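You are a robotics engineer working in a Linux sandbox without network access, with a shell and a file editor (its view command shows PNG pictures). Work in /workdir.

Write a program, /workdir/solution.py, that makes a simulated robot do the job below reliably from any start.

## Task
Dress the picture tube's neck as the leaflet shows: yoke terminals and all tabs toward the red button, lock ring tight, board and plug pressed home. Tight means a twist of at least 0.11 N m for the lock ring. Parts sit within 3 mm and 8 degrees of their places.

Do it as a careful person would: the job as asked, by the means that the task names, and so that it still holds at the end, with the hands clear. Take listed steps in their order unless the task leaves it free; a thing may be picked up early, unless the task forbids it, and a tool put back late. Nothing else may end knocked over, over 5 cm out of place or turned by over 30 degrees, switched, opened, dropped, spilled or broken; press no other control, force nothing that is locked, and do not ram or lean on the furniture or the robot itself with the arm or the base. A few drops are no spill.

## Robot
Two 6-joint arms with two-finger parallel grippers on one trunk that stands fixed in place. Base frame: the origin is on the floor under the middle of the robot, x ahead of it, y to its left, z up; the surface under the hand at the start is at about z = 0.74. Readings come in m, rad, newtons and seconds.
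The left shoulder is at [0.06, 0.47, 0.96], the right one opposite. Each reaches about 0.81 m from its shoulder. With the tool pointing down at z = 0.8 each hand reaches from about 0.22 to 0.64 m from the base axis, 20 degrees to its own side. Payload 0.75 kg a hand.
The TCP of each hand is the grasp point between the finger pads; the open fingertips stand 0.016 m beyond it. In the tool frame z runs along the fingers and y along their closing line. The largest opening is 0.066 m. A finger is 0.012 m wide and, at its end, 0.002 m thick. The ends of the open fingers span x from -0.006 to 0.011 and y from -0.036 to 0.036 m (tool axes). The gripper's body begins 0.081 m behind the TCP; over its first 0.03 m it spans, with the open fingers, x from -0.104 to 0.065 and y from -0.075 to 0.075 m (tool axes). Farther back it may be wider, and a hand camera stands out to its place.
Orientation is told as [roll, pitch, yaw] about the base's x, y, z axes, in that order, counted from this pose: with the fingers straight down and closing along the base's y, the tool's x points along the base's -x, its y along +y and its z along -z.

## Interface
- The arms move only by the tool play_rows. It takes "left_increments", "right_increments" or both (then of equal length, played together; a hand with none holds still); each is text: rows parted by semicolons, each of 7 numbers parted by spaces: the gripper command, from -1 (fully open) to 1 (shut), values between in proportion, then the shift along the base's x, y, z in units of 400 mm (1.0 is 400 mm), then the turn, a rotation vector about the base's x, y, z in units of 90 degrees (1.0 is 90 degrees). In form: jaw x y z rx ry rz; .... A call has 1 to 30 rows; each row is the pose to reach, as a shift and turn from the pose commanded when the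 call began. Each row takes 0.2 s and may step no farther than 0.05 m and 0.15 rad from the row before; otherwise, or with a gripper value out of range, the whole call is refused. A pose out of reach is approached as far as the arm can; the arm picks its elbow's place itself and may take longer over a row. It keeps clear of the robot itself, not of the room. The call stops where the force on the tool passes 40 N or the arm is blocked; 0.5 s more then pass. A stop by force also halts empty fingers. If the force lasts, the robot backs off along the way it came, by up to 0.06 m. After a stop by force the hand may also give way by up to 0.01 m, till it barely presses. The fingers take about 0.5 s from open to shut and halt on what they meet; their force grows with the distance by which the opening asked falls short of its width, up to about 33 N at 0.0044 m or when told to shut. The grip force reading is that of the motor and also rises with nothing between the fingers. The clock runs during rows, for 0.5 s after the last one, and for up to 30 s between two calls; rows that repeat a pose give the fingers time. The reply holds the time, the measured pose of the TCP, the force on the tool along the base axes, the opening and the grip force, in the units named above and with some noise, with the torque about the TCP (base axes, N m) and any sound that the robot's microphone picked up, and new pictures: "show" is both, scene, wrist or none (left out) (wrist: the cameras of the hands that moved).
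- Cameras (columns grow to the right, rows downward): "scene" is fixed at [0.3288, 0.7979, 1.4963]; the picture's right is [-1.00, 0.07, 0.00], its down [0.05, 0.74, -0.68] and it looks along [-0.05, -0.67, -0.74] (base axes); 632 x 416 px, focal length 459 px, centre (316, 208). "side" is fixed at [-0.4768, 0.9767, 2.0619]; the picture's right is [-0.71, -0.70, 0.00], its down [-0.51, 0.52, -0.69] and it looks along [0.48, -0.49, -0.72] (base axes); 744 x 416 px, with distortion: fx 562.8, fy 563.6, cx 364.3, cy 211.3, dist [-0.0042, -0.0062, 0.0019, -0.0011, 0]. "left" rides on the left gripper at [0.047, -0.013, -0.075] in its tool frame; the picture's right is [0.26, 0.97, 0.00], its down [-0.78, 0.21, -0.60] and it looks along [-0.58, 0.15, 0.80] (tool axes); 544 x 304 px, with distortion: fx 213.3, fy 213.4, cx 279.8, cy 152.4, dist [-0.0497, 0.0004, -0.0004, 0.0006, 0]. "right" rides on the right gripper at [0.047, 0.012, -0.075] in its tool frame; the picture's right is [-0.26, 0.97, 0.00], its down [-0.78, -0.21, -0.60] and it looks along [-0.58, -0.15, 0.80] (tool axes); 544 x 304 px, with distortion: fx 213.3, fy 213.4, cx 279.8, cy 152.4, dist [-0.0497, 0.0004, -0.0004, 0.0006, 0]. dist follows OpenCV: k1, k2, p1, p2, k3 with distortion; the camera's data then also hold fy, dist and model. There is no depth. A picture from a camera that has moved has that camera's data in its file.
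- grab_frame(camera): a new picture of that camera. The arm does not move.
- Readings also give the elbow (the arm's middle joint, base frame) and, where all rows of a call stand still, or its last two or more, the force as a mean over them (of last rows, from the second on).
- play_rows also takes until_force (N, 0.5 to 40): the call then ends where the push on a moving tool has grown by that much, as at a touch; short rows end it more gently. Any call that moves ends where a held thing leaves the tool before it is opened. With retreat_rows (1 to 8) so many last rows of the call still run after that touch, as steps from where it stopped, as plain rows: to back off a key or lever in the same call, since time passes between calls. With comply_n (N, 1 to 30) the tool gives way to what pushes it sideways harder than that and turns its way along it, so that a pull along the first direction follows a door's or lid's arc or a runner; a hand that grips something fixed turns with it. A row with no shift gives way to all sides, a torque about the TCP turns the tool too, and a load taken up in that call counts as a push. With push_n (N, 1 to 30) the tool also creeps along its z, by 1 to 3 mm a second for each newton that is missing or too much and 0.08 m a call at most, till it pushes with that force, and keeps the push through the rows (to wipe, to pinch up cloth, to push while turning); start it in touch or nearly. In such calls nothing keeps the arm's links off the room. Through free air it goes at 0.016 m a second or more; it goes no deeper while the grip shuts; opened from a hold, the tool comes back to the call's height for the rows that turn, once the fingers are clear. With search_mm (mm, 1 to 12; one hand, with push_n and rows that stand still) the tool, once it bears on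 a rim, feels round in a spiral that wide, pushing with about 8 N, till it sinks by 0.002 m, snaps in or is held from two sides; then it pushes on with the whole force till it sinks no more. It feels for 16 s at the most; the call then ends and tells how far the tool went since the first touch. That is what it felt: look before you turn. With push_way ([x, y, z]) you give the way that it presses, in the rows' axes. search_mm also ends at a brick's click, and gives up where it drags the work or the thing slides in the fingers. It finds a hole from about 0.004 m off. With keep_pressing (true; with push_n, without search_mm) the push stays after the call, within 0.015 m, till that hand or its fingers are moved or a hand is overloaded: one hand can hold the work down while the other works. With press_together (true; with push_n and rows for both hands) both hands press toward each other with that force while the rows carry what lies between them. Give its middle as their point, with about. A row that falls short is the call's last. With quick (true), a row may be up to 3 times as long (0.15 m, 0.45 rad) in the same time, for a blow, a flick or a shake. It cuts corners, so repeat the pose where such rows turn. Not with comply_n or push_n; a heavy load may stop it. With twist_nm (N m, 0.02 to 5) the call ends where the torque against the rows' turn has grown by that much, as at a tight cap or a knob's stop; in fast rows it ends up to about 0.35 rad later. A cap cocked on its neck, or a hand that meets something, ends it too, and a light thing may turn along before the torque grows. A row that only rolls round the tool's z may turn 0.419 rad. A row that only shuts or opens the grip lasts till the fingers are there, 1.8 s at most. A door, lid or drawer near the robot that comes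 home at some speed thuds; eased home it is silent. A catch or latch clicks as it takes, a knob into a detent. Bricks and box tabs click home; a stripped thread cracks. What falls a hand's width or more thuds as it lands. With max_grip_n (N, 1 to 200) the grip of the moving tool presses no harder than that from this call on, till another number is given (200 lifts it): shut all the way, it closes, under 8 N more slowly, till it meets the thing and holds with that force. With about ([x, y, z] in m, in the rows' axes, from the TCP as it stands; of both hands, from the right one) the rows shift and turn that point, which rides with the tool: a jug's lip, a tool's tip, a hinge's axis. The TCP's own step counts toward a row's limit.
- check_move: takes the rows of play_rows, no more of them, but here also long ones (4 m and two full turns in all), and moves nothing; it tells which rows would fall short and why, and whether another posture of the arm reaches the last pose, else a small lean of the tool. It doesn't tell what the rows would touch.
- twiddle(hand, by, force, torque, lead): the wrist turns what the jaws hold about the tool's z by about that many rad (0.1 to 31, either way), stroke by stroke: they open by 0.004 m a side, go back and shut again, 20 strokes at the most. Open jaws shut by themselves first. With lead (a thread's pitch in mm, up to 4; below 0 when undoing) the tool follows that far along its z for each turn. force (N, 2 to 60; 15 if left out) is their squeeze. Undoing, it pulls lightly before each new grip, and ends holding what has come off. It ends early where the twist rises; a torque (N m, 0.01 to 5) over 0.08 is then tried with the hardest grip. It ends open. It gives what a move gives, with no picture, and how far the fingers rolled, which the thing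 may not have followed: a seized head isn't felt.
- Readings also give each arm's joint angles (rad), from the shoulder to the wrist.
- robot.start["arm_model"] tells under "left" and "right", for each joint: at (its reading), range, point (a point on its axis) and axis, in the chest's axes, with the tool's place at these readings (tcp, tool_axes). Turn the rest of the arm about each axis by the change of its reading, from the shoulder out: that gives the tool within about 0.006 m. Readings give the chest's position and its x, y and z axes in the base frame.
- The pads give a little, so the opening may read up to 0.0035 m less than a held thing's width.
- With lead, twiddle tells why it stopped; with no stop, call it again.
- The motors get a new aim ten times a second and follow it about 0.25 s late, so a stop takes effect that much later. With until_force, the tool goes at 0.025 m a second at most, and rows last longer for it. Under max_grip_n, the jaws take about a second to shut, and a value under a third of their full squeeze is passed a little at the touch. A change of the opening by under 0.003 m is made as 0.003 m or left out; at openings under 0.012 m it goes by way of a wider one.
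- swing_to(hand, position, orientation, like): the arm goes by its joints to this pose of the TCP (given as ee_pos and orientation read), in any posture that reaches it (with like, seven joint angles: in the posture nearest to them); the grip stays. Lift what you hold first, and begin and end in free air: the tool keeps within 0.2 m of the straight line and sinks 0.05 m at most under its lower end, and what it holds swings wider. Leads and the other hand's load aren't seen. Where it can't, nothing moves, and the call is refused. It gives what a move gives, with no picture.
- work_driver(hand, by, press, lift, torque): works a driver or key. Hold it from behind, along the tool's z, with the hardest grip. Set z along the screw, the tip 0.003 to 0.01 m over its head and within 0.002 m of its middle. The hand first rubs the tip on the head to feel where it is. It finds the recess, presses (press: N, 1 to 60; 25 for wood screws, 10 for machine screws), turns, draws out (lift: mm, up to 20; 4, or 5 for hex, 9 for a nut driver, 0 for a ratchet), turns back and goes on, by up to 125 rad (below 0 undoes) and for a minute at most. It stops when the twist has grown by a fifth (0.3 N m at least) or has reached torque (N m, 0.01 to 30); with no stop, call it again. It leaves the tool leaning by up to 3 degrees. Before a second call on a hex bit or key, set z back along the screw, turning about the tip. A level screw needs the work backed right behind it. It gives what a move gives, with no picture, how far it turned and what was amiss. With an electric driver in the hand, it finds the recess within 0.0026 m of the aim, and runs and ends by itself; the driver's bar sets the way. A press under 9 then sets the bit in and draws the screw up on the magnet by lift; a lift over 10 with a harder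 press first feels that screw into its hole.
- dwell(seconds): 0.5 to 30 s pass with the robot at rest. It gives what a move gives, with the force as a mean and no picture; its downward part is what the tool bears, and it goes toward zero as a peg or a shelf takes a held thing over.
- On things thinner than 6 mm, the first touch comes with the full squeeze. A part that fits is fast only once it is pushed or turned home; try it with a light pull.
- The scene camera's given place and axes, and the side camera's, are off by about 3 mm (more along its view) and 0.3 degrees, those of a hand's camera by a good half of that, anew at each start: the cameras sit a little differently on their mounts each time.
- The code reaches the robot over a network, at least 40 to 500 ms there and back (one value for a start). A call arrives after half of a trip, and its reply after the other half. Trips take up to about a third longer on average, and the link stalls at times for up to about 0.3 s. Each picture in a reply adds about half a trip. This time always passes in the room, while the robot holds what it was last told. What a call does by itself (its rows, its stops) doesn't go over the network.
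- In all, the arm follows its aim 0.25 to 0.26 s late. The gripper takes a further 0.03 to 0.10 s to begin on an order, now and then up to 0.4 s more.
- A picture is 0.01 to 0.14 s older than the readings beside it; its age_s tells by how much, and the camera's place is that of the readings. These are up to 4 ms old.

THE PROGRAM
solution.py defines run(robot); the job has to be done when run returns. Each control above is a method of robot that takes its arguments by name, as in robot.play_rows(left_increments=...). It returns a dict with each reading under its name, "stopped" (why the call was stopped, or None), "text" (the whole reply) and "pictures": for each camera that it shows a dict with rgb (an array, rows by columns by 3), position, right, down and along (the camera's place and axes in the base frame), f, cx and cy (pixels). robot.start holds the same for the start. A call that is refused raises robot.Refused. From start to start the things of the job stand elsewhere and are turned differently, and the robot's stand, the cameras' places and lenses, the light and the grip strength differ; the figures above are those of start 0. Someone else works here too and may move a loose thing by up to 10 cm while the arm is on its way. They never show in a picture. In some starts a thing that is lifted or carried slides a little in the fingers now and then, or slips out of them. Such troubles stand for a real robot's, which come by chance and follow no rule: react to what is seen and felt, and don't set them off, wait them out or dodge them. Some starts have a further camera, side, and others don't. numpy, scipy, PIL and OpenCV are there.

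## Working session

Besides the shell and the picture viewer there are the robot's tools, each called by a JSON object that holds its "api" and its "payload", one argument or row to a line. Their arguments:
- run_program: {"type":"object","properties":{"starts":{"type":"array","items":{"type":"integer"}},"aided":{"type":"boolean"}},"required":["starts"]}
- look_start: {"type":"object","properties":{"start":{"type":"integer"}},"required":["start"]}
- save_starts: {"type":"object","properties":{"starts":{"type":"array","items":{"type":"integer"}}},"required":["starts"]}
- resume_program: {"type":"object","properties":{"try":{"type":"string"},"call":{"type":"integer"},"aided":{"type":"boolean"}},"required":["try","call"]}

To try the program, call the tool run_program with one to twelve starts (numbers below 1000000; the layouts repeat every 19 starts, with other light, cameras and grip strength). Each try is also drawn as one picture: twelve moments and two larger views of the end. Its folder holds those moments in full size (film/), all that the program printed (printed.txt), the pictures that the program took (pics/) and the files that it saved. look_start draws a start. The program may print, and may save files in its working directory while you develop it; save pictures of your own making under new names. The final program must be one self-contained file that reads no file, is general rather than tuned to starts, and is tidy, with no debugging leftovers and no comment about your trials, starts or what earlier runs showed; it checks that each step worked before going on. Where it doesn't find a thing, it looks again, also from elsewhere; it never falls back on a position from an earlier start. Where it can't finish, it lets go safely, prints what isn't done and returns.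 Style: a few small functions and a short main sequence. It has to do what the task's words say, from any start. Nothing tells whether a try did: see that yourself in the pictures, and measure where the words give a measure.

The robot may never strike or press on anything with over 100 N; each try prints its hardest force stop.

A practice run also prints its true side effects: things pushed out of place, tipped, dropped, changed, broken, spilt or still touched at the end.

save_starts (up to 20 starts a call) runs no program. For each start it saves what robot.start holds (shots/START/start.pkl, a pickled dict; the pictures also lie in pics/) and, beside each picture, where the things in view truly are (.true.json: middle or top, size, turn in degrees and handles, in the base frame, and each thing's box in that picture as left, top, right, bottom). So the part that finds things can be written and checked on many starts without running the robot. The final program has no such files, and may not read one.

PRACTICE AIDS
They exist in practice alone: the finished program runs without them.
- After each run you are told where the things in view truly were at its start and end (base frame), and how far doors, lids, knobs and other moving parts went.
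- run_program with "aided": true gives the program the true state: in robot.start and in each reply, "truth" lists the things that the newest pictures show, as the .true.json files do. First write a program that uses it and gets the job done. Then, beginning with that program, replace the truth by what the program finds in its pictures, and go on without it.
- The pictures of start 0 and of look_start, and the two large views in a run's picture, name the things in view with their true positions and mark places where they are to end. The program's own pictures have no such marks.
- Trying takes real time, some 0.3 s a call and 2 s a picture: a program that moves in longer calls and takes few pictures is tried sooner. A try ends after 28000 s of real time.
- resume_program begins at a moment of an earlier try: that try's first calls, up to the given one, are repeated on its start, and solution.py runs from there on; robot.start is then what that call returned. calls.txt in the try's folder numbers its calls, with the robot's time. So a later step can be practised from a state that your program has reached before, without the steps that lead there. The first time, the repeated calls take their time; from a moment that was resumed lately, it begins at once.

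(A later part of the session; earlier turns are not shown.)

```bash
cd /workdir; cat src/50_bench.py
```

```text
# ---------------------------------------------------------------- the bench

ORDER = ["cushion", "yoke", "red ring", "red ring", "spacer", "blue ring", "blue ring", "spacer",
         "yellow ring", "yellow ring", "lock ring", "board", "plug"]
MAGNETS = ["red ring", "blue ring", "yellow ring"]
ON_RESTS = {"cushion", "spacer", *MAGNETS}
TILE = 0.1
TILES = np.array(list(itertools.product(np.arange(0.23, 0.6, TILE), np.arange(-0.55, 0.7, TILE), [MAT])))


class Bench:
    """What stands where, as far as the cameras have shown it."""

    def __init__(self, robot):
        self.robot = robot
        self.arms = [Arm(robot, name) for name in ("left", "right")]
        self.marks, self.loose, self.stack = [], [], []
        self.fixtures = [(PLATFORM, frame())]
        self.rough, self.setbacks, self.last_seen = True, 0, TILES.mean(0)

    @property
    def tube(self):
        return next((mark for mark in self.stack + self.loose if mark.name == "tube"), None)

    @property
    def top(self):
        return max(mark.pose[2, 3] + mark.shape.height for mark in self.stack)

    @property
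    def tall(self):
        """The loose parts that a hand could knock over."""
        return [mark for mark in self.loose if mark.name == "yoke"]

    def on_neck(self, pose):
        return length(spot(pose - self.tube.pose)[:2]) < 20 * MM

    def missing(self):
        found = [mark.name for mark in self.loose + self.stack] + [arm.held for arm in self.arms]
        return [name for name in dict.fromkeys(["tube"] + ORDER) if found.count(name) < (["tube"] + ORDER).count(name)]

    def standing(self, without=None):
        """Shapes and poses of all that stands on the table."""
        things = [(mark.shape, mark.pose) for mark in self.loose + self.stack if mark is not without]
        return things + self.fixtures + ([(SURROUNDINGS, frame(spot(self.tube.pose)))] if self.tube else [])

    def room_at(self, place, without=None):
        """How far a place on the table is from the nearest thing."""
        return min(shape.distance(pose, place[None] + 5 * MM * Z)[0] for shape, pose in self.standing(without))

    def scenery(self, view, without=None):
        """The same in a camera's frame, with what its hand holds."""
        camera, arm = inverse(view.pose), view.arm
        held = [(SHAPES[arm.held], inverse(arm.eye) @ arm.grip)] if arm and arm.held else []
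        return [(shape, camera @ pose) for shape, pose in self.standing(without)] + held

    def add(self, group, name, pose, spread, sightings=()):
        mark = Mark(name, pose, pose, spread, [s for s in sightings if s.arm])
        self.marks.append(mark)
        group.append(mark)
        return mark

    def update(self, *views):
        self.marks = [mark for mark in self.marks if mark.sightings or mark in self.loose + self.stack]
        adjust(self.arms, self.marks, 4 if self.rough else 2)
        for view in (view for view in views if view.arm):
            view.pose = view.arm.camera_at(view.q)
        for mark in self.loose:
            if mark.spread is LOOSE and len(mark.sightings) > 2 and not self.rough:
                mark.lay_flat()

    def slide(self, view, name, pose, reach, step=20 * DEG):
        """Scores by colours for a thing near a pose, for each way of turning it, and its poses."""
        shape, camera = SHAPES[name], inverse(view.pose)
        plane = frame(spot(pose @ frame(shape.level * Z)))
        period = 2 * np.pi if name == "plug" else shape.period
        yaws = wrap(np.arange(0, period - 1e-6, step), period) if period else np.zeros(1)
        scores, poses = match(view, shape, camera @ plane @ upright(0 * Z, yaws) @ inverse(plane) @ pose, camera @ plane, reach)
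        return scores, view.pose @ poses

    def best_slide(self, *arguments):
        return max(zip(*self.slide(*arguments)), key=lambda found: found[0])

    def measure(self, view, name, pose, others, flat):
        """Fit a thing that stands near a pose to a picture."""
        spread = [4 * MM, 4 * MM, 2 * MM, 2 * DEG, 2 * DEG, 10 * DEG] if flat else \
            [4 * MM, 4 * MM, 8 * MM, 8 * DEG, 8 * DEG, 10 * DEG]
        level = inverse(pose) @ frame(spot(pose @ frame(SHAPES[name].level * Z)))
        sighting = fit(view, SHAPES[name], inverse(view.pose) @ pose, spread, level, others)
        return sighting if sighting and sighting.share > 0.5 else None

    def recheck(self, view, mark):
        """Measure a loose thing anew, turn it the way that the pictures favour, or strike it off if it is gone."""
        others = self.scenery(view, mark)
        seen = share_seen(view, mark.shape, mark.pose, others)
        if seen < 0.55:
            return
        scores, poses = self.slide(view, mark.name, mark.pose, 45 * MM if self.rough else 9 * MM)
        mark.votes = 0.8 * mark.votes + scores * (seen / length(spot(view.pose) - mark.middle)) ** 3
        best = 0 if mark.examined else mark.votes.argmax()
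        flat = mark.spread is FLAT and not self.rough
        if scores[best] > 0.2 and (sighting := self.measure(view, mark.name, poses[best], others, flat)):
            if gap(mark.pose, poses[best])[1] > 30 * DEG:
                self.rough or print("   turned", mark.name, round(scores[best], 2), gap(mark.pose, poses[best])[1] / DEG)  # dev
                mark.reset(poses[best])
                mark.votes = np.roll(mark.votes, -best)
            mark.note(sighting)
        elif seen > 0.9 and scores.max() < 0.15 and not self.rough:
            self.loose.remove(mark)
            print("   lost", mark.name, scores.max())  # dev

    def observe(self, view):
        """Take in a hand's picture: measure the things in it anew, and look for those that are missing.
        Of the parts on the neck only the yoke and the uppermost are measured."""
        for mark in list(self.loose):
            self.recheck(view, mark)
        for mark in self.stack:
            wanted = mark.name in ("tube", "yoke") or mark is self.stack[-1]
            if wanted and length(spot(view.pose) - mark.middle) < 0.4:
                if sighting := self.measure(view, mark.name, mark.pose, self.scenery(view, mark), True):
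                    mark.note(sighting)
        self.update(view)
        for mark in self.loose:
            if not self.rough and mark.seen_in(view) and length(mark.sightings[-1].misfit(view, mark.pose)) > 12:
                print("   shifted", mark.name, length(mark.sightings[-1].misfit(view, mark.pose)))  # dev
                mark.sightings, mark.spread, mark.examined = mark.sightings[-1:], LOOSE, False
                self.update(view)
        wanted = [name for name in self.missing() if not self.rough or name in ["tube", *MAGNETS]]
        self.discover([view], wanted + [mark.name for mark in self.tall if not mark.seen_in(view) and not self.rough])
        return view

    def stack_shift(self, view):
        """How far beside its mapped place the tube with its parts stands, going by this picture alone."""
        slopes, errors = [np.diag(1 / np.array([1.2, 1.2, 0.8])) / MM], [np.zeros(3)]
        for mark in self.stack:
            for s in (s for s in mark.sightings if s.q is view.q):
                errors.append(s.misfit(view, mark.pose))
                slopes.append(s.slope[:, :3] @ mark.pose[:3, :3].T)
                VERBOSE and print("      ", mark.name, round(s.share, 2), errors[-1] @ errors[-1])  # dev
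        return -np.linalg.lstsq(np.vstack(slopes), np.concatenate(errors), rcond=None)[0]

    def candidates(self, view, name):
        """Poses anywhere in a picture where the colours suggest a thing."""
        for tile in TILES:
            near = not view.arm or length(tile - spot(view.pose)) < 0.43
            if near and (not self.tube or length(tile - self.tube.middle) < 0.55):
                pose = frame(tile + 8 * MM * Z * (name in ON_RESTS)) @ lying(name)
                score, pose = self.best_slide(view, name, pose, TILE / 2, np.pi)
                for _ in range(2 * (score > 0.25)):
                    score, pose = self.best_slide(view, name, pose, SHAPES[name].size / 4 + 3 * MM)
                if score > 0.4 and share_seen(view, SHAPES[name], pose, self.scenery(view)) > 0.8:
                    yield pose

    def discover(self, views, names):
        """Search whole pictures for things. The tall yoke is believed first, then what the pictures agree on best."""
        finds = []
        for view, name in itertools.product(views, names if self.tube else {"tube"} & {*names}):
            for pose in self.candidates(view, name):
                if not any(name == find[1] and length(spot(pose - find[2])) < 10 * MM for find in finds):
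                    scores = [self.best_slide(other, name, pose, 12 * MM)[0] for other in views
                              if share_seen(other, SHAPES[name], pose, self.scenery(other)) > 0.7]
                    finds += [(sum(scores) / (len(scores) + 0.2), name, pose, view)]
        wanted = set(names)
        for score, name, pose, view in sorted(finds, key=lambda find: (find[1] != "yoke", -find[0])):
            taken = any(length((mark.middle - spot(pose))[:2]) < max(mark.shape.radius, SHAPES[name].radius) / 2
                        for mark in self.loose + self.stack)
            stale = [mark for mark in self.tall if mark.name == name]
            if score > 0.33 and name in wanted and not taken and all(gap(mark.pose, pose)[0] < 0.13 for mark in stale):
                if sighting := self.measure(view, name, pose, self.scenery(view, *stale), False):
                    self.loose = [mark for mark in self.loose if mark not in stale]
                    self.add(self.loose, name, pose, FLAT if self.rough else LOOSE, [sighting])
                    wanted -= {name} - {*self.missing()}
                    self.rough or print("   found", name, round(score, 2), spot(pose) * 1e3, heading(pose) / DEG)  # dev
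                    self.update(*views)

    def fit_together(self, views, mark, pose):
        """Fit a thing to several pictures: how much they bear it out, its pose, and the sightings."""
        for _ in range(3):
            pairs = [(view, sighting) for view in views
                     if (sighting := self.measure(view, mark.name, pose, self.scenery(view, mark), False))]
            errors, slopes = linearise(lambda steps: np.hstack(
                [steps / LOOSE] + [sighting.misfit(view, pose @ nudge(steps)) for view, sighting in pairs]), 6)
            pose = pose @ nudge(-np.linalg.lstsq(slopes, errors, rcond=None)[0])
        support = sum(s.count * s.share ** 0.5 / np.hypot(1, length(s.misfit(view, pose)) / 20) for view, s in pairs)
        return support, pose, [sighting for _, sighting in pairs]

    def identify(self, views, mark):
        """Settle how a thing lies by trying every way on close pictures."""
        shape, middle, eyes = mark.shape, mark.middle, np.array([spot(view.pose) for view in views])
        for axes, reach in ((attitudes(mark.name)[::5], 35 * MM), (attitudes(mark.name), 7 * MM)):
            scores, rays = 0, []
            for view in views:
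                camera = inverse(view.pose)
                score, poses = match(view, shape, camera @ frame(middle, axes) @ frame(-shape.level * Z),
                                     camera @ frame(middle), reach)
                scores = scores + score / len(views)
                rays.append(unit(spot(poses @ frame(shape.level * Z))) @ camera[:3, :3])
            across = np.eye(3) - np.einsum("vgi,vgj->gvij", rays, rays)
            middles = middle + np.linalg.solve(across.sum(1) + 0.01 * np.eye(3),
                                               np.einsum("gvij,vj->gi", across, eyes - middle)[..., None])[..., 0]
            middle = middles[scores.argmax()]
        starts = []
        for i in np.argsort(-scores)[:60]:
            pose = frame(middles[i], axes[i]) @ frame(-shape.level * Z)
            starts += [pose] * all(gap(pose, other)[1] > 30 * DEG for other in starts)
        trials = [self.fit_together(views, mark, pose) for pose in starts[:10]]
        VERBOSE and print("   identify", [(round(t[0]), round(t[1][2, 2], 1)) for t in trials])  # dev
        _, mark.pose, mark.sightings = max(trials, key=lambda trial: trial[0])
        if mark.name == "board":
            flips = mark.pose @ upright(0 * Z, np.array([0, np.pi]))
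            pose = max(flips, key=lambda pose: sum(pads_seen(view, pose) for view in views))
            print("   pads", [round(sum(pads_seen(view, pose) for view in views), 2) for pose in flips])  # dev
            _, mark.pose, mark.sightings = self.fit_together(views, mark, pose)
        mark.expected, mark.spread, mark.examined = mark.pose, LOOSE, True
        self.update()

    def review(self, views):
        """Measure everything again, now that the arms' errors are roughly known. Forget what only one picture shows."""
        self.update(*views)
        self.rough = False
        for mark in self.marks:
            mark.sightings = []
        for mark in self.loose:
            for view in views:
                others = self.scenery(view, mark)
                if share_seen(view, mark.shape, mark.pose, others) > 0.55:
                    mark.sightings += filter(None, [self.measure(view, mark.name, mark.pose, others, mark.spread is FLAT)])
        self.loose = [mark for mark in self.loose if mark.sightings]
        self.update()
```

```bash
cd /workdir; cat src/55_ways.py
```

```text
# ---------------------------------------------------------------- ways through the room

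PARK = np.array([-0.1, -0.39, 1.8, 0, 1.73, 0])
# Where the left hand goes to see the table from a safe height: x, y, yaw and lean. The right hand mirrors it.
STATIONS = [(0.32, 0.42, 0, -20), (0.40, 0.40, -70, -15), (0.30, 0.30, 40, -15), (0.36, 0.24, -30, -25),
            (0.42, 0.28, -120, -5), (0.33, 0.14, -60, 0), (0.29, 0.15, 10, -10), (0.28, 0.05, -10, 0)]
SWEEP = np.array([0.6, 0.6, 0.5, 0.2, 0.2, 0.12])  # about how far the hand moves for a radian of each joint
DETOURS = np.array([[swivel, -rise, -bend, 0, 0, 0] for swivel in (0, -0.15, 0.15)
                    for rise, bend in ((0.15, 0), (0.3, 0), (0.5, 0), (0.3, -0.2), (0.5, -0.4), (0.1, 0.2))])


def headroom(bench, points):
    """How far points are from the table and the job board on it."""
    height = points[:, 2] - LEVELS.min()
    return np.minimum(height, JOB_BOARD.distance(frame(spot(bench.tube.pose)), points)) if bench.tube else height


def clearance(bench, arm, q, opening=None, without=None):
    """The least room that the arm has at any of these joint readings; with an opening, its fingers and load as well."""
    tool, (elbow, wrist, _) = arm.tool_at(q), arm.links(q)
    groups = [(apply(tool, HAND.points), 2 * MM), (np.linspace(elbow, wrist, 8), 42 * MM)]
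    if opening is not None:
        groups.append((apply(tool, fingers(opening).points), 0))
        if arm.held and arm.held != without:
            groups.append((apply(tool @ arm.grip, SHAPES[arm.held].points), 0))
    points = np.concatenate([group.reshape(-1, 3) for group, _ in groups])
    margins = np.concatenate([np.full(group.size // 3, margin) for group, margin in groups])
    least = (headroom(bench, points) - margins + 3 * MM * (margins == 0)).min()
    for shape, pose in bench.standing(without):
        near = length(points - spot(pose)) < shape.size + 0.08
        if near.any():
            least = min(least, (shape.distance(pose, points[near]) - margins[near]).min())
    return least


def legs(a, b):
    """The way from a to b in pairs of joint readings. A wrist passes its straight position while no other joint moves."""
    if a[4] * b[4] > 0:
        return [(a, b)]
    straight, bend = a + (b - a) * a[4] / (a[4] - b[4]), 0.22 * np.sign(b[4]) * np.eye(6)[4]
    return list(itertools.pairwise([a, straight - bend, straight + bend, b]))


def stretch(a, b):
    """Joint readings, close together, on the way from a to b."""
    return np.concatenate([np.linspace(a, b, 3 + int(abs(b - a) @ SWEEP / 0.02)) for a, b in legs(a, b)])


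def route(bench, arm, goal):
    """Joint readings by way of which the arm gets to its goal with room to spare, or None."""
    @functools.cache
    def room(q):
        return clearance(bench, arm, np.array(q), arm.width)

    def detours(q):
        lifted = arm.joints_for(shifted(arm.tool_at(q), np.outer([0.04, 0.08, 0.14, 0.2], Z)), q[3])
        options = [*lifted, *(q + DETOURS), np.r_[q[0], PARK[1:3], q[3:]], PARK]
        return [q] + [option for option in options if arm.room(option) > 0 and room(tuple(option)) > 25 * MM]

    @functools.cache
    def clear(a, b):
        path = stretch(np.array(a), np.array(b))
        near_end = min(room(a), room(b), 26 * MM) - 4 * MM
        return clearance(bench, arm, path[1:-1], arm.width) > near_end and \
            (len(path) < 10 or clearance(bench, arm, path[4:-4], arm.width) > 18 * MM)

    routes = [np.array([arm.q, a, b, goal]) for a, b in itertools.product(detours(arm.q), detours(goal))]
    for stops in sorted(routes, key=lambda stops: (abs(np.diff(stops, axis=0)) @ SWEEP).sum()):
        if all(clear(*map(tuple, stops[i:i + 2])) for i in (0, 2, 1)):
            return stops[1:]
    return None


def swing_along(arm, goal):
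    """Swing to the goal, in shorter parts where the tool would stray far from the straight line."""
    if abs(goal - arm.q).max() < 0.03:
        return
    path = spot(arm.forward(np.linspace(arm.q, goal, 20)))
    straight = np.linspace(path[0], path[-1], len(path))
    if length(path - straight).max() > 0.13 or path[:, 2].min() < straight[:, 2].min() - 0.025:
        swing_along(arm, (arm.q + goal) / 2)
        swing_along(arm, goal)
    elif not arm.swing(goal):
        raise Trouble(f"the {arm.name} arm was stopped: {arm.reply['stopped']}")


def travel(bench, arm, goal):
    """Take an arm to these joint readings, with the other one out of the way."""
    for other in bench.arms:
        if other is not arm and abs(other.q - PARK).max() > 0.1 and goal is not PARK:
            travel(bench, other, PARK)
    stops = route(bench, arm, goal)
    if stops is None:
        raise Trouble(f"the {arm.name} arm finds no free way")
    for stop in stops:
        for _, end in legs(arm.q, stop):
            swing_along(arm, end)


def park(bench):
    for arm in bench.arms:
        travel(bench, arm, PARK)


def awkwardness(arm, q):
    """A cost for joint readings: high near the limits and near a straight wrist, endless past them."""
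    room, bend = arm.room(q), abs(q[..., 4])
    return np.where((room > 0.03) & (bend > 0.15), ramp(room, 0.2, 0) ** 2 + ramp(bend, 0.45, 0.15) ** 2, np.inf)


def cheapest(costs, surcharge, tries=400):
    """Index and amount of the lowest cost, counting a surcharge that is dear to work out. The index may be None."""
    best, least = None, np.inf
    for flat in np.argsort(costs, axis=None)[:tries]:
        index = np.unravel_index(flat, costs.shape)
        if costs[index] >= least - 0.05:
            break
        if (total := costs[index] + surcharge(index)) < least:
            best, least = index, total
    return best, least


def unless(good):
    return 0.0 if good else np.inf


def tightness(bench, arm, q, opening, without, least, roomy):
    """A cost for joint readings that bring the hand close to things, endless where the fingers have less than least."""
    slack = clearance(bench, arm, q, opening, without) - least
    if slack < 0:
        return np.inf
    room = clearance(bench, arm, q, None, without)
    return 2 * ramp(slack, 1.5 * MM, 0) + 2 * ramp(room, roomy, 3 * MM) ** 2 + unless(room > 3 * MM)


def inspect(bench, point, distance, toward, slope, arms=None):
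    """Look at a point, as nearly as can be from this distance, from the side given by a heading and at a slope."""
    arms = arms or bench.arms
    yaws, leans, farther = np.meshgrid(np.arange(0, 360, 15) * DEG, np.arange(-36, 50, 12) * DEG, [0, 0.03, 0.06, 0.1])
    sight, axes = unit(np.array([-0.27, 0, 1])), hand_axes(yaws, leans)
    q = np.array([arm.joints_for(frame(point, axes) @ frame(-spot(arm.eye) - np.multiply.outer(distance + farther, sight)))
                  for arm in arms])
    wanted = -turn(Z, toward) @ turn(Y, np.pi / 2 - slope) @ Z
    costs = 3 * angle_between(axes @ sight, wanted) ** 2 + 6 * farther + [
        awkwardness(arm, its) + 0.5 * (abs(arm.q - PARK).max() < 0.1) for arm, its in zip(arms, q)]
    best, _ = cheapest(costs, lambda i: unless(clearance(bench, arms[i[0]], q[i], arms[i[0]].width) > 20 * MM))
    if best is None:
        return None
    travel(bench, arms[best[0]], q[best])
    return bench.observe(arms[best[0]].look())


# ---------------------------------------------------------------- looking for things

def glance(bench, arm):
    return bench.observe(arm.look())


def examine(bench, mark):
    """Look at a loose thing closely from three sides and settle how it lies. It is struck off if it is not there."""
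    first = np.pi / 2 * np.sign(mark.middle[1])
    views = [inspect(bench, mark.middle, 0.11 + 0.7 * mark.shape.size, first + side, 60 * DEG) for side in (0, 2.1, -2.1)]
    views = [view for view in views if view]
    if mark in bench.loose and views:
        bench.update(*views)
        bench.identify(views, mark)
        fitted = any(other.name == mark.name and length(other.middle - mark.middle) < 2 * MM for other in bench.stack)
        if fitted or len(mark.sightings) < len(views) / 2:
            bench.loose.remove(mark)
        print("   examined", mark.name, spot(mark.pose) * 1e3, "slant %.0f" % (slant(mark.pose) / DEG), [round(s.share, 2) for s in mark.sightings])  # dev


def search(bench, name, around):
    """Look over the table bit by bit, outward from a point, till no thing of this kind is missing."""
    tube = spot(bench.tube.pose)
    grid = [tube + (x, y, 0) for x in np.arange(-0.2, 0.21, 0.05) for y in np.arange(-0.45, 0.46, 0.05)]
    grid = [place for place in grid if bench.room_at(place) > -3 * MM]
    for side in (0, np.pi):
        places = sorted(grid, key=lambda place: length(place - around))
        while places and name in bench.missing():
            place = places.pop(0)
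            if view := inspect(bench, place, 0.24, np.arctan2(*(place - tube)[1::-1]) + side, 70 * DEG):
                places = [place for place in places if length(place - spot(view.pose)) > 0.31 or
                          share_seen(view, SHAPES[name], frame(place) @ lying(name), bench.scenery(view)) < 0.9]


def mind_tall(bench):
    """Before a hand goes low, see from a safe height that nothing tall has been moved."""
    for mark in bench.tall:
        inspect(bench, mark.middle, 0.22, np.pi, 70 * DEG)
        search(bench, mark.name, mark.middle)


def scan(bench, arm):
    """Pictures of an arm's half of the table from a safe height."""
    views = []
    for x, y, yaw, lean in STATIONS:
        swing_along(arm, arm.joints_for(frame((x, -arm.side * y, 0.99), hand_axes(-arm.side * yaw * DEG, lean * DEG))))
        views.append(glance(bench, arm))
    swing_along(arm, PARK)
    return views


def survey(bench):
    """Map the table, and learn the arms' reading errors on the way."""
    park(bench)
    bench.discover([View(bench.robot.grab_frame(camera="scene")["pictures"]["scene"])], ["tube"])
    views = [view for arm in bench.arms for view in scan(bench, arm)]
    bench.review(views)
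    bench.discover(views, bench.missing() + ["holder"])
    bench.review(views)
    if not bench.tube:
        raise Lost("the picture tube is not to be seen")
    bench.stack.append(bench.loose.pop(bench.loose.index(bench.tube)))
    for arm, (side, slope) in itertools.product(bench.arms, ((0.2, 30), (1.2, 55), (2, 35))):
        inspect(bench, spot(bench.tube.pose) + 0.13 * Z, 0.2, np.pi + arm.side * side, slope * DEG, [arm])
    for name in bench.missing():
        search(bench, name, spot(bench.tube.pose) + 0.2 * X)
    for mark in [mark for mark in bench.loose if mark.name == "plug"]:
        examine(bench, mark)
    for mark in list(bench.loose):
        if mark.name in ON_RESTS and mark.pose[2, 3] > MAT + 4 * MM:
            bench.fixtures.append((REST, upright([*mark.pose[:2, 3], LEVELS[1]], heading(bench.tube.pose))))
        elif mark.name == "holder":
            bench.fixtures.append((mark.shape, upright([*mark.pose[:2, 3], MAT], heading(mark.pose))))
            bench.loose.remove(mark)
```

```bash
cd /workdir; cat src/60_hold.py
```

```text
# ---------------------------------------------------------------- choosing how to hold things

@dataclass
class Grasp:
    """A tool pose in a part's frame, the part's width between the fingers, and how much it is disliked.
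    The fingers may come in with a skew, and turn the part into line as they shut."""
    tool: np.ndarray
    width: float
    cost: float
    spare: float = 14 * MM
    skew: np.ndarray = field(default_factory=frame)

    @property
    def reach(self):
        return self.tool @ self.skew

    @property
    def opening(self):
        return min(self.width + self.spare, OPEN)


@dataclass
class Plan:
    """How to take a part: q holds the joint readings on the way in."""
    cost: float
    mark: Mark = None
    arm: Arm = None
    grasp: Grasp = None
    q: np.ndarray = None


LEANS = np.arange(-48, 49, 8) * DEG
YAWS = np.arange(0, 360, 15) * DEG
ALL_ROUND = np.arange(-180, 180, 7.5) * DEG
FINGER_ENDS = FINGERTIP + np.array([[-5, 0, 0], [5, 0, 0]]) * MM
PADS = frame(FINGERTIP - 4 * MM * Z)
SKEWS = [PADS @ frame(0 * Z, turn(turn(Y, way) @ X, 20 * DEG)) @ inverse(PADS) for way in np.arange(8) * np.pi / 4]


def pinch(yaw, lean, lowest):
    """The tool pose that pinches round a part's axis, with the lowest corner of the fingertips at a height."""
    axes = hand_axes(yaw, lean)
    corner = FINGERTIP + 5 * MM * X * np.sign(lean)
    contact = FINGERTIP + 5 * MM * X * np.clip(lean / (40 * DEG), -1, 1)
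    origin = -axes @ contact
    origin[2] = lowest - (axes @ corner)[2]
    return frame(origin, axes)


def reaching(level, yaw, lean, depth):
    """The tool pose whose fingertips reach so many millimetres past a level on a part's axis."""
    return frame(level * MM * Z, hand_axes(yaw, lean)) @ frame(depth * MM * Z - FINGERTIP)


@functools.cache
def grasps(name, lowest):
    """All the ways to hold a part; on a ring, the fingertips come down to lowest. Thin rings hold best on a flat."""
    def cost(lean):
        return min((lean / (45 * DEG) - 0.2) ** 2, 2)

    sides = ((0, 20 * MM), (np.pi / 2, 12 * MM), (np.pi, 20 * MM), (-np.pi / 2, 12 * MM))
    if name == "plug":
        return [Grasp(reaching(level, yaw, lean, depth), width,
                      (4.5 - depth) ** 2 / 30 + (spare < 14) / 2 + (level > 8) / 2 + ramp(abs(lean), 50 * DEG, 120 * DEG),
                      spare * MM)
                for yaw, width in sides for lean in ALL_ROUND for depth in (-2, 2, 4.5)
                for level, spare in ((8, 14), (8, 7), (12, 6))]
    if name == "board":
        by_edges = [Grasp(reaching(14, yaw, lean, depth), 46 * MM, cost(lean) + (10 - depth) / 8)
                    for yaw, _ in sides for lean in ALL_ROUND for depth in (10, 5)]
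        return by_edges + [Grasp(pinch(yaw, lean, 17 * MM), width, cost(lean) + 1.5) for yaw, width in sides for lean in LEANS]
    if name == "yoke":
        return [Grasp(reaching(74, yaw, lean, 8), 30 * MM, cost(lean)) for yaw in YAWS for lean in ALL_ROUND[abs(ALL_ROUND) < 2]]
    shape = SHAPES[name]
    corner, tips_only = 0.8 * (shape.height < 5 * MM), 5.0 * (name == "cushion" and lowest > -2 * MM)
    return [Grasp(pinch(yaw, lean, lowest), 2 * shape.solids[0].radius - MM,
                  cost(lean) + corner * (i % 2) + tips_only * lean ** 2)
            for i, yaw in enumerate(YAWS) for lean in LEANS if shape.period == ROUND or abs(np.sin(yaw)) < 0.88]


def grasps_at(bench, name, pose, askew):
    """The same for a part at a pose: the fingers may reach past a ring on a rest, but not one on the neck."""
    if name == "lock ring":
        lowest = 3 * MM
    elif name not in ON_RESTS:
        lowest = 0
    else:
        lowest = 0.8 * MM if bench.on_neck(pose) else -5 * MM if pose[2, 3] > MAT + 5 * MM else -0.5 * MM
    options = grasps(name, lowest)
    if askew:
        options = options + [replace(grasp, cost=grasp.cost + 1, skew=skew)
                             for grasp in options if grasp.spare > 10 * MM for skew in SKEWS]
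    tools = pose @ np.array([grasp.reach for grasp in options])
    apart = np.multiply.outer([grasp.opening / 2 for grasp in options], [Y, Y, -Y, -Y])
    ends = apply(tools, np.tile(FINGER_ENDS, (2, 1)) + apart)
    room = headroom(bench, ends.reshape(-1, 3)).reshape(-1, 4).min(1)
    if name == "plug":
        room = np.minimum(room, ends[..., 2].mean(1) - bottom(SHAPES[name], pose)) - 4.2 * MM
    return list(itertools.compress(options, (room > -3 * MM) & (bottom(HAND, tools) > LEVELS.min())))


def firm(name, tool):
    """Whether a part held like this can be fitted: the plug pivots unless the fingers reach past its axis."""
    across = np.cross(tool[:3, 1], Z)
    return name != "plug" or (apply(tool, FINGER_ENDS) @ across * np.copysign(1, tool[:3, 2] @ across)).max() > 0.8 * MM


def through(arm, *stops):
    """Costs and joint readings for going by way of these tool poses."""
    last = arm.joints_for(stops[-1])
    q = np.stack([arm.joints_for(stop, last[..., 3]) for stop in stops[:-1]] + [last], -2)
    steady = abs(np.diff(q, axis=-2)).max((-1, -2)) < 0.6
    return np.where(steady, awkwardness(arm, q).max(-1), np.inf), q


def ways(arm, tools, rise=None):
    """The same for coming to tool poses: straight down from rise above, or else along the fingers."""
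    back = -45 * MM * tools[..., :3, 2] if rise is None else np.multiply.outer(rise, Z)
    return through(arm, shifted(tools, back), shifted(tools, back / 2), tools)


def raised(arm, tools, rise):
    """Tool poses with the fingertips raised. They lean back as well, so that the wrist gets no farther from the shoulder."""
    tips = spot(tools @ frame(FINGERTIP))
    return frame(tips + rise * Z, rot(2 * rise * unit(np.cross(Z, arm.shoulder - tips)))) @ frame(-tips) @ tools


def twins(name):
    """The turns about its own axis after which a part is as it was. The board's ends differ."""
    period = 2 * np.pi if name == "board" else SHAPES[name].period or 15 * DEG
    return upright(0 * Z, np.arange(0, 2 * np.pi - 1e-6, period))


@dataclass
class Berths:
    """Poses where a part may be set down from rise above: a row of twins for each place, and a cost for the row."""
    name: str
    poses: np.ndarray
    costs: np.ndarray
    rise: np.ndarray = 40 * MM
    tries: int = 12

    def choose(self, bench, arm, grasp, without, known=None):
        """Cost, pose and joint readings of the best berth for a part held in a certain way."""
        def surcharge(index):
            key = (q[index][-1] / 0.01).round().tobytes()
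            if key not in known:
                known[key] = tightness(bench, arm, q[index], grasp.width + 8 * MM, without, -1.5 * MM, 14 * MM)
            return known[key]

        if bench.on_neck(self.poses[0, 0]) and not firm(self.name, grasp.tool):
            return np.inf, None, None
        tries, known = (5 * self.tries, {}) if known is None else (self.tries, known)
        tools = self.poses @ grasp.tool
        lift = np.maximum(bottom(SHAPES[self.name], self.poses[:, :1]) - bottom(fingers(grasp.width), tools[:, :1]), 0) + 1.5 * MM
        costs, q = ways(arm, shifted(tools, np.multiply.outer(lift, Z)), np.maximum(self.rise - lift, 5 * MM))
        best, cost = cheapest(costs + self.costs[:, None], surcharge, tries)
        return (cost, None, None) if best is None else (cost, self.poses[best], q[best])


@dataclass
class Tippings:
    """Places where a part that cannot be laid down rightly is let go just over the job board, as nearly right as can be."""
    name: str
    places: np.ndarray

    def choose(self, bench, arm, grasp, without, known=None):
        tools = frame(0 * Z, hand_axes(YAWS[::2], ALL_ROUND[abs(ALL_ROUND) < 1.6, None]))
        poses = tools @ inverse(grasp.tool)
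        part = bottom(SHAPES[self.name], poses[:, 0])
        fall = np.maximum(part - np.minimum(bottom(HAND, tools[:, 0]) - 8 * MM, bottom(fingers(grasp.width), tools[:, 0])), 0)
        askew = slant(poses[:, 0] @ inverse(lying(self.name)))
        if self.name not in ("board", "yoke"):
            askew = abs(wrap(askew, np.pi))
        costs = (askew / (45 * DEG)) ** 2 + (fall / (20 * MM)) ** 2
        poses = shifted(poses, self.places[:, None, None] + np.multiply.outer(fall - part, Z)[:, None])
        berths = Berths(self.name, np.concatenate(poses), np.tile(costs, len(self.places)), tries=30)
        return berths.choose(bench, arm, grasp, without, known)


def best_grasp(bench, mark, pose, berths, onward, tries=600, askew=False):
    """The cheapest plan to take a part lying at a pose and bring it to a berth. onward remembers the second half."""
    def surcharge(index):
        arm, grasp = bench.arms[index[0]], options[index[1]]
        slack = clearance(bench, arm, q[index][-1], grasp.width, mark) - least
        if slack < 0:
            return np.inf
        if (key := (arm.name, id(grasp.tool))) not in onward:
            onward[key] = berths.choose(bench, arm, grasp, mark, onward.setdefault(arm.name, {}))[0]
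        if onward[key] == np.inf:
            return np.inf
        return onward[key] + ramp(slack, 2 * MM, 0) + tightness(bench, arm, q[index], grasp.opening, mark, least - MM / 2, 25 * MM)

    least = -0.15 * MM * bench.setbacks
    if not (options := grasps_at(bench, mark.name, pose, askew)):
        return Plan(np.inf)
    tools = pose @ np.array([grasp.reach for grasp in options])
    costs, q = map(np.array, zip(*(ways(arm, tools) for arm in bench.arms)))
    whim = np.random.default_rng(bench.setbacks).random(costs.shape) * min(0.3 * bench.setbacks, 1)
    best, cost = cheapest(costs + whim + [grasp.cost for grasp in options], surcharge, tries)
    return Plan(cost, mark, bench.arms[best[0]], options[best[1]], q[best]) if best else Plan(cost)


def free_spots(bench, name, mark=None):
    """Some places on the job board with room for a part, near the middle of both arms' reach."""
    grid = [spot(bench.tube.pose) + (x, y, 0) for x in np.arange(-0.16, 0.1, 0.02) for y in np.arange(-0.32, 0.33, 0.02)]
    places = []
    for place in sorted(grid, key=lambda place: length(place[:2] - (0.36, 0))):
        if len(places) < 4 and all(length(place - other) > 55 * MM for other in places):
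            places += [place] * int(bench.room_at(place, mark) > SHAPES[name].radius + 14 * MM)
    return np.reshape(places, (-1, 3))


def free_places(bench, name, mark=None):
    """Berths where a part could lie out of the way: on an empty rest, or else on the job board."""
    parts = [other.middle for other in bench.loose if other is not mark]
    rests = [spot(pose) for shape, pose in bench.fixtures
             if shape is REST and name in ON_RESTS and all(length(spot(pose) - part) > 60 * MM for part in parts)]
    places = [*sorted(rests, key=lambda place: abs(place[1]))[:4], *free_spots(bench, name, mark)]
    yaws = heading(bench.tube.pose) + np.arange(0, 2 * np.pi - 1e-6 if SHAPES[name].period else 1e-6, 30 * DEG)
    poses = np.array([upright(place, yaw) @ lying(name) for place in places for yaw in yaws]).reshape(-1, 1, 4, 4)
    return Berths(name, poses @ twins(name), 1.0 * (name in ON_RESTS) * (poses[:, 0, 2, 3] < MAT + 5 * MM))


def way_stations(bench, mark, seats):
    """The free places, each with the cost of taking the part up from there again and going on to its seat."""
    berths, onward = free_places(bench, mark.name, mark), {}
    tries = 100 if mark.shape.period else 600
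    berths.costs += [best_grasp(bench, mark, pose, seats, onward, tries).cost for pose in berths.poses[:, 0]]
    return berths


# ---------------------------------------------------------------- taking hold of things

CUSHION_GRIP = 47 * MM  # squeezed further, it would no longer go over the neck
PUSH_FITS = ("board", "plug")
SLIP = np.array([1.5 * MM, 0.5 * MM, 1.5 * MM, 1.2 * DEG, 6 * DEG, 3 * DEG])
FLAT_SIDED = np.array([1, 1, 1, 0.5, 0.12, 0.3])  # such a part may slide in the fingers, but it hardly pivots
SLIPS = [np.array([x * MM, 0, z * MM, 0, tip * DEG, 0])
         for tips in ((0, -14, 14), (-28, 28, -45, 45)) for x, z in ((0, 0), (5, 0), (-5, 0), (0, 5), (0, -5)) for tip in tips]


def grip_seen(bench, view, spread, widths, slip=np.zeros(6)):
    """How well the held part is seen near where it would be after a slip, and its pose in the tool frame."""
    arm = view.arm
    spread = spread * (FLAT_SIDED if arm.held in PUSH_FITS else 1)
    guess = inverse(arm.eye) @ PADS @ nudge(slip) @ inverse(PADS) @ arm.grip
    sighting = fit(view, HELD_SHAPES[arm.held], guess, spread, inverse(arm.grip) @ PADS, bench.scenery(view)[:-1], widths)
    return (sighting.share, arm.eye @ sighting.pose) if sighting else (0.0, arm.grip)


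def find_grip(bench, view, fresh):
    """The same after any slip. Small slips are believed first, and a grip that was seen before stands if it can."""
    def merit(found):
        slide, pivot = gap(PADS, found[1] @ inverse(view.arm.grip) @ PADS)
        return found[0] - min(0.015 * slide / MM + 0.01 * pivot / DEG, 0.2) + 0.1 * (pivot < 1e-6)

    fits = [grip_seen(bench, view, SLIP, (5, 3, 2, 2))]
    if not fresh and view.arm.held not in PUSH_FITS:
        fits.append((grip_seen(bench, view, SLIP / 30, (2,))[0], view.arm.grip))
    for slip in SLIPS[1:]:
        if max(share for share, _ in fits) < 0.7 and not (slip[4] and view.arm.held in PUSH_FITS):
            fits.append(grip_seen(bench, view, SLIP, (5, 3, 2, 2), slip))
    share, grip = max(fits, key=merit)
    print("   grip", np.array([f[0] for f in fits[:6]]), len(fits), round(share, 2), offset(PADS, grip @ inverse(view.arm.grip) @ PADS) * [1e3, 1e3, 1e3, 57, 57, 57], view.arm.width)  # dev
    return share, grip


def steadied(arm, grip):
    """A newly seen grip. The board and the plug show their distance so poorly that a change in it is not believed."""
    middle = frame(SHAPES[arm.held].level * Z)
    ray = unit((spot(arm.grip @ middle) - spot(arm.eye)) * [1, 0, 1])
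    change = spot((grip - arm.grip) @ middle) @ ray
    return shifted(grip, -change * ray * (arm.held in PUSH_FITS))


def cushion_held(arm, view):
    """The cushion is held too lightly to show in the opening. If it is not plain to see, feel for it."""
    guess = inverse(arm.eye) @ arm.grip
    scores, poses = match(view, SHAPES["cushion"], guess[None], guess @ frame(6 * MM * Z), 10 * MM)
    print("   cushion", scores, offset(guess, poses[0]) * 1e3)  # dev
    if scores[0] < 0.3:
        arm.open_to(0, 5)
        if arm.width > 3 * MM:
            arm.open_to(CUSHION_GRIP)
    return scores[0] > 0.15


def feel_grip(bench, arm, fresh=False):
    """Look how the part sits in the fingers, with nothing in front of it."""
    view = arm.look()
    share, grip = (1.0 * cushion_held(arm, view), arm.grip) if arm.held == "cushion" else find_grip(bench, view, fresh)
    if arm.width < 3 * MM:
        raise Trouble(f"the {arm.held} has slipped out of the fingers")
    if share < (0.27 if arm.held in PUSH_FITS else 0.45):
        raise BadGrip(f"the {arm.held} is not seen in the fingers")
    arm.grip = steadied(arm, grip)
    return bench.observe(view)


def moved(a, b):
    distance, angle = gap(a, b)
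    return distance > 8 * MM or angle > 15 * DEG


def withdraw(bench, arm):
    """Raise the hand into free air, and what it holds clear of the neck."""
    points = apply(arm.pose, fingers(arm.width).points)
    if arm.held:
        points = np.vstack([points, apply(arm.pose @ arm.grip, SHAPES[arm.held].points)])
    close = length((points - bench.tube.middle)[:, :2]) < 36 * MM
    if close.any():
        rise = max(bench.top - points[close, 2].min(), 0) + 10 * MM
        goals = [shifted(arm.pose, rise * Z), shifted(arm.pose, (rise - 7 * MM) * Z), raised(arm, arm.pose, rise)]
    else:
        goals = [shifted(arm.pose, (up * Z - back * arm.pose[:3, 2]) * MM) for back, up in ((30, 15), (0, 30), (30, 0), (8, 8))]
    for goal in goals:
        with contextlib.suppress(Trouble):
            return arm.go(goal, 6 * MM)


def take(bench, plan):
    """Pick a part up, after two close looks at it."""
    arm, mark, grasp, planned = plan.arm, plan.mark, plan.grasp, plan.mark.pose
    print(mark.name, arm.name, "cost %.2f lean %.0f" % (plan.cost, 180 - slant(grasp.tool) / DEG), grasp.tool[2, 0] < 0, plan.q[-1], "cpu %.0f" % time.process_time(), arm.reply["clock"])  # dev
    bench.last_seen = mark.middle
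    arm.open_to(grasp.opening)
    travel(bench, arm, plan.q[0])
    mark.spread = LOOSE
    for back in (20 * MM, 0):
        view = glance(bench, arm)
        if mark not in bench.loose or not mark.seen_in(view) or moved(planned, mark.pose):
            raise Trouble(f"the {mark.name} is not where it was")
        if clearance(bench, arm, plan.q, grasp.opening, mark) < -4 * MM:
            raise Trouble(f"something has come in the way of the {mark.name}")
        print("   mark", offset(planned, mark.pose) * [1e3, 1e3, 1e3, 57, 57, 57], mark.spread is FLAT, round(mark.sightings[-1].share, 2))  # dev
        arm.settle(mark.pose @ grasp.reach @ frame(-back * Z))
    arm.grip = grasp.skew @ inverse(arm.pose) @ mark.pose
    arm.open_to(CUSHION_GRIP if mark.name == "cushion" else 0)
    print("   width", arm.width, grasp.width, arm.reply[arm.name + "_gripper_force"], offset(mark.pose @ grasp.reach, arm.pose) * [1e3, 1e3, 1e3, 57, 57, 57])  # dev
    if mark.name != "cushion" and abs(arm.width - grasp.width) > 4 * MM:
        arm.open_to(grasp.opening)
        raise Trouble(f"the fingers did not close on the {mark.name}")
    bench.loose.remove(mark)
    arm.held, arm.grip = mark.name, shifted(arm.grip, -(arm.grip @ frame(mark.shape.level * Z))[1, 3] * Y)
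    withdraw(bench, arm)
    feel_grip(bench, arm, True)


def carry_to(bench, arm, berths):
    """Bring the held part over the berth that suits its grip best, and tell which that is."""
    _, pose, q = berths.choose(bench, arm, Grasp(inverse(arm.grip), arm.width, 0), arm.held)
    if pose is None:
        raise BadGrip(f"the {arm.held} cannot be set down as it is held")
    travel(bench, arm, q[0])
    return pose


def overhang(arm):
    """How far the fingertips stand out below the held part."""
    return -bottom(fingers(arm.width), inverse(arm.grip))


def let_go(arm):
    arm.open_to(min(arm.width + 10 * MM, OPEN))
    arm.held = None


def put_down(bench, arm, berths):
    """Lay the held part down on the job board or on a rest."""
    name, pose = arm.held, carry_to(bench, arm, berths)
    glance(bench, arm)
    goal = pose @ inverse(arm.grip)
    goal[2, 3] += max(0.7 * MM, MAT + MM - bottom(fingers(arm.width), goal))
    with contextlib.suppress(Trouble):  # a part that sits askew in the fingers touches down early
        arm.settle(shifted(goal, 5 * MM * Z), MM)
        arm.go(goal, 2 * MM)
    let_go(arm)
    mark = bench.add(bench.loose, name, pose, LOOSE)
    withdraw(bench, arm)
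    examine(bench, mark)


def lay_aside(bench, arm):
    """Lay the held part down at a free place, flat if that can be done."""
    mind_tall(bench)
    try:
        put_down(bench, arm, free_places(bench, arm.held))
    except BadGrip:
        put_down(bench, arm, Tippings(arm.held, free_spots(bench, arm.held)))
```

```bash
cd /workdir; cat src/65_seat.py
```

```text
# ---------------------------------------------------------------- putting things on the neck

# How far above its seat a part comes to rest before it is screwed or pressed home.
STANDS_PROUD = {"lock ring": 6 * MM, "board": 1.5 * MM, "plug": 2.5 * MM}
SEATED = np.array([0.5 * MM, 0.5 * MM, 5 * MM, DEG, DEG, 0.5])
STACKED = SEATED * [1, 1, 0.1, 1, 1, 1]


def seat_for(bench, name):
    """Where the next part belongs: on the neck's axis, turned like the tube, on top of those before it."""
    heights = {"board": 174 * MM, "plug": 199 * MM}
    below = sum(38 * MM if mark.name == "yoke" else mark.shape.height for mark in bench.stack[1:])
    return bench.tube.pose @ frame(heights.get(name, 70 * MM + below) * Z)


def seats_for(bench, name):
    """The seat and the poses that are as good, given the part's symmetry; they are reached from above the whole stack.
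    Where the neck is in the hand's way, the cushion may be let go a little higher, to slide down the rest."""
    seat, shape = seat_for(bench, name), SHAPES[name]
    room, slides = (25 * MM, np.array([[0], [15], [30], [45]]) * MM) if name == "cushion" else (12 * MM, np.zeros((1, 1)))
    return Berths(name, seat @ frame(np.multiply.outer(slides, Z)) @ twins(name), slides[:, 0] / (28 * MM),
                  bench.top + room - seat[2, 3] - shape.points[:, 2].min() - slides, 24 * len(slides) - 12)


def mouth_height(bench, name):
    """How far above its seat a part meets what it has to fit on."""
    travels = {"cushion": 104 * MM, "yoke": 98 * MM, "board": 11.5 * MM, "plug": 8 * MM}
    return travels.get(name) or bench.stack[2].pose[2, 3] + SHAPES["yoke"].height - seat_for(bench, name)[2, 3]


def line_up(bench, arm, target, within, look):
    """Bring the held part to a pose by the tube, looking at both. Tells how far the tube is from its mapped place."""
    shift = np.zeros(3)
    for attempt in range(4):
        arm.settle(shifted(target(), shift) @ inverse(arm.grip), within)
        shift = bench.stack_shift(look(bench, arm))
        miss = offset(shifted(target(), shift), arm.pose @ arm.grip)
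        print("   miss", miss * [1e3, 1e3, 1e3, 57, 57, 57], "shift", shift * 1e3)  # dev
        if length(miss[:2]) < within * (1 + attempt / 3) and abs(miss[2]) < 1.5 * MM and length(miss[3:]) < 2 * DEG:
            break
    return shift


def work_in(arm):
    """Press the plug down harder and harder, while it sways round in level circles and twists a little to and fro."""
    plug, phases = arm.pose @ arm.grip, np.arange(1, 17) * np.pi / 4
    radii = 3.5 * MM * ramp(abs(phases - 2 * np.pi), 2 * np.pi, 1.5 * np.pi)
    sways = frame(radii[:, None] * turn(Z, phases)[..., 0], turn(Z, 2 * DEG * np.sin(phases / 2)))
    for newtons in range(4, 29, 4):
        gone = spot(arm.pose @ arm.grip - plug)
        tools = shifted(plug, (gone[2] - MM) * Z) @ sways @ inverse(arm.grip)
        if arm.snapped or length(gone[:2]) > 5 * MM or not arm.play([arm.pressing(q, newtons) for q in arm.near(tools)]):
            break
        print("   work", newtons, arm.reply[arm.name + "_force"], spot(arm.pose @ arm.grip - plug) * 1e3, arm.snapped, plug_truth(arm))  # dev
    arm.ease()


def enter(bench, arm, above, clear):
    """Start the held part on what it fits on. Where it catches, draw back and aim again, at last nearer and farther."""
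    mouth, first = mouth_height(bench, arm.held), arm.grip
    for beyond, radius in np.array([(0, 1.5), (0, 2), (2, 2.3), (-2, 2.3)]) * MM:
        aside = beyond * unit(np.cross(arm.pose[:3, 1], Z))
        shift = aside + line_up(bench, arm, lambda: shifted(above(mouth + 2 * MM), aside), 0.9 * MM, glance)
        if arm.held == "plug":
            arm.go(shifted(above(mouth - 1.5 * MM), shift) @ inverse(arm.grip), 0.5 * MM, free=False)
            print("   touch", plug_truth(arm))  # dev
            work_in(arm)
        else:
            arm.wiggle(shifted(above(mouth - 6.5 * MM), shift) @ inverse(arm.grip), radius)
        view = glance(bench, arm)
        share, grip = grip_seen(bench, view, SLIP * [0.3, 0.3, 0.3, 0.5, 1, 1], (3, 2))
        miss = offset(shifted(above(mouth), bench.stack_shift(view)), arm.pose @ steadied(arm, grip))
        print("   entered", miss * [1e3, 1e3, 1e3, 57, 57, 57], "share", round(share, 2), "tipped %.1f" % (gap(grip, arm.grip)[1] / DEG), arm.reply[arm.name + "_force"])  # dev
        inside = share > 0.27 and miss[2] < -4 * MM and length(miss[3:5]) < 7 * DEG
        if arm.held == "plug":
            inside = arm.snapped or inside and miss[2] < -5 * MM and length(miss[:2]) < 3 * MM
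        if inside:
            return shift
        arm.go(shifted(arm.pose, (clear - mouth - min(miss[2], -7 * MM)) * Z), 3 * MM)
        feel_grip(bench, arm)
        if gap(first, arm.grip)[1] > 6 * DEG:
            break
    raise BadGrip(f"the {arm.held} does not go on")


def press(arm, most):
    """Press straight down, harder and harder, till a part is heard to snap in."""
    place = arm.pose
    q = arm.near(shifted(place, -2 * MM * Z))
    for newtons in range(8, most + 1, 4):
        if arm.snapped or gap(arm.pose, place)[0] > 8 * MM or not arm.play([arm.pressing(q, newtons)] * 4):
            break
        print("   press", newtons, arm.reply[arm.name + "_force"], (spot(arm.pose) - spot(place)) * 1e3, arm.snapped)  # dev
    arm.ease()


def thread_on(bench, arm):
    """Lower the held part on to the neck, let go of it there and see that it sits right."""
    name, arm.snapped = arm.held, False
    seats = seats_for(bench, name)
    berth = inverse(seats.poses[0, 0]) @ carry_to(bench, arm, seats)
    spin, clear = frame(0 * Z, berth[:3, :3]), seats.rise.max() - 6 * MM

    def above(height):
        return shifted(seat_for(bench, name) @ spin, height * Z)

    shift = line_up(bench, arm, lambda: above(clear), 1.5 * MM, feel_grip)
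    if name != "cushion":
        shift = enter(bench, arm, above, clear)
    if name != "plug":
        end = above(max(1.5 * MM + overhang(arm), 0.5 * MM, STANDS_PROUD.get(name, 0), berth[2, 3]))
        arm.go(shifted(end, shift) @ inverse(arm.grip), 4 * MM)
        print("   down", offset(end, arm.pose @ arm.grip) * [1e3, 1e3, 1e3, 57, 57, 57], "%.1f" % (overhang(arm) * 1e3), arm.reply[arm.name + "_force"])  # dev
    if name in PUSH_FITS:
        press(arm, 28)
    let_go(arm)
    home = name in PUSH_FITS and arm.snapped
    mark = bench.add(bench.stack, name, above(0 if home else STANDS_PROUD.get(name, 0)), SEATED)
    mark.home = home
    arm.go(shifted(arm.pose, 15 * MM * Z))
    view = glance(bench, arm)
    withdraw(bench, arm)
    glance(bench, arm)
    if not home:
        confirm(bench, mark, view)


def shoulder_covered(bench, view):
    """The cushion does not stand out from the dark funnel, but it hides the tube's light shoulder."""
    tube = inverse(view.pose) @ bench.tube.pose
    points = apply(tube, Pipe.circle(24 * MM, 73 * MM, 2 * MM))
    rgb, seen = view.sample(view.project(points)[None])
    rgb = rgb[0, seen[0] & (cast(points, [(SHAPES["tube"], tube)])[0] > 1)]
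    print("   shoulder", len(rgb), likeness(rgb, "glass").mean())  # dev
    return len(rgb) > 25 and likeness(rgb, "glass").mean() < 0.2


def sits_right(bench, mark, view):
    """Whether the uppermost part is seen at its seat. A sighting beside the seat is not carried over to the next look."""
    if mark.name == "cushion":
        return view and shoulder_covered(bench, view)
    period = 2 * np.pi if mark.name == "board" else mark.shape.period
    spin = wrap(heading(mark.pose) - heading(bench.tube.pose), period) if period else 0
    miss = spot(mark.pose - mark.expected)
    print("   seated", miss * 1e3, "tilt %.1f spin %.1f" % (slant(mark.pose) / DEG, spin / DEG), np.array([s.share for s in mark.sightings]))  # dev
    if length(miss) > 2.8 * MM:
        mark.reset(mark.expected)
    return sum(sighting.share for sighting in mark.sightings) > 0.7 * (mark.name == "plug") and abs(spin) < 4.5 * DEG


def confirm(bench, mark, view=None):
    """See that the uppermost part sits right, if need be from other sides. If it does not, it counts as loose."""
    sides = [(0.7, 35), (-0.7, 55), (1.6, 55), (-1.6, 35), (0, 65)]
    while not sits_right(bench, mark, view):
        if not sides:
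            bench.loose.append(bench.stack.pop())
            raise Trouble(f"the {mark.name} is not seen to sit right")
        side, slope = sides.pop(0)
        view = inspect(bench, mark.middle, 0.14, heading(bench.tube.pose) + side, slope * DEG)
    mark.spread = SEATED if mark.name in STANDS_PROUD else STACKED


def plan_for(bench, name):
    """The best plan to take a part of this kind, and the way stations if it has to be laid down in between."""
    seats, onward = seats_for(bench, name), {}
    marks = [mark for mark in bench.loose if mark.name == name]
    marks = [mark for mark in marks if bench.on_neck(mark.pose)] or marks
    plan = min((best_grasp(bench, mark, mark.pose, seats, onward) for mark in marks), key=lambda plan: plan.cost)
    stations = None
    for mark in marks if plan.cost > 2 else ():
        berths = way_stations(bench, mark, seats)
        ferry = best_grasp(bench, mark, mark.pose, berths, {})
        print("   direct", plan.cost, "ferry", ferry.cost, len(berths.poses), time.process_time())  # dev
        if ferry.cost + 1 < plan.cost:
            plan, stations = ferry, berths
    if not plan.arm:
        stations = Tippings(name, free_spots(bench, name, marks[0]))
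        plan = best_grasp(bench, marks[0], marks[0].pose, stations, {}, 1200, askew=name == "plug")
        print("   tipping", plan.cost, time.process_time())  # dev
    return plan, stations


def fetch(bench, name):
    """Take a part of this kind in a way that lets it be fitted, and tell which arm has it."""
    for _ in range(4):
        for mark in [mark for mark in bench.loose if mark.name == name]:
            if bench.setbacks or not mark.examined and (name in ("board", "plug") or mark.spread is LOOSE):
                examine(bench, mark)
        mind_tall(bench)
        if name in bench.missing():
            search(bench, name, bench.last_seen)
            if name in bench.missing():
                raise Lost(f"the {name} is nowhere to be seen")
            continue
        plan, stations = plan_for(bench, name)
        if not plan.arm:
            raise Trouble(f"no way is found to bring the {name} to the neck")
        take(bench, plan)
        if not stations:
            return plan.arm
        mind_tall(bench)
        put_down(bench, plan.arm, stations)
    raise Trouble(f"the {name} is not to be had")
```

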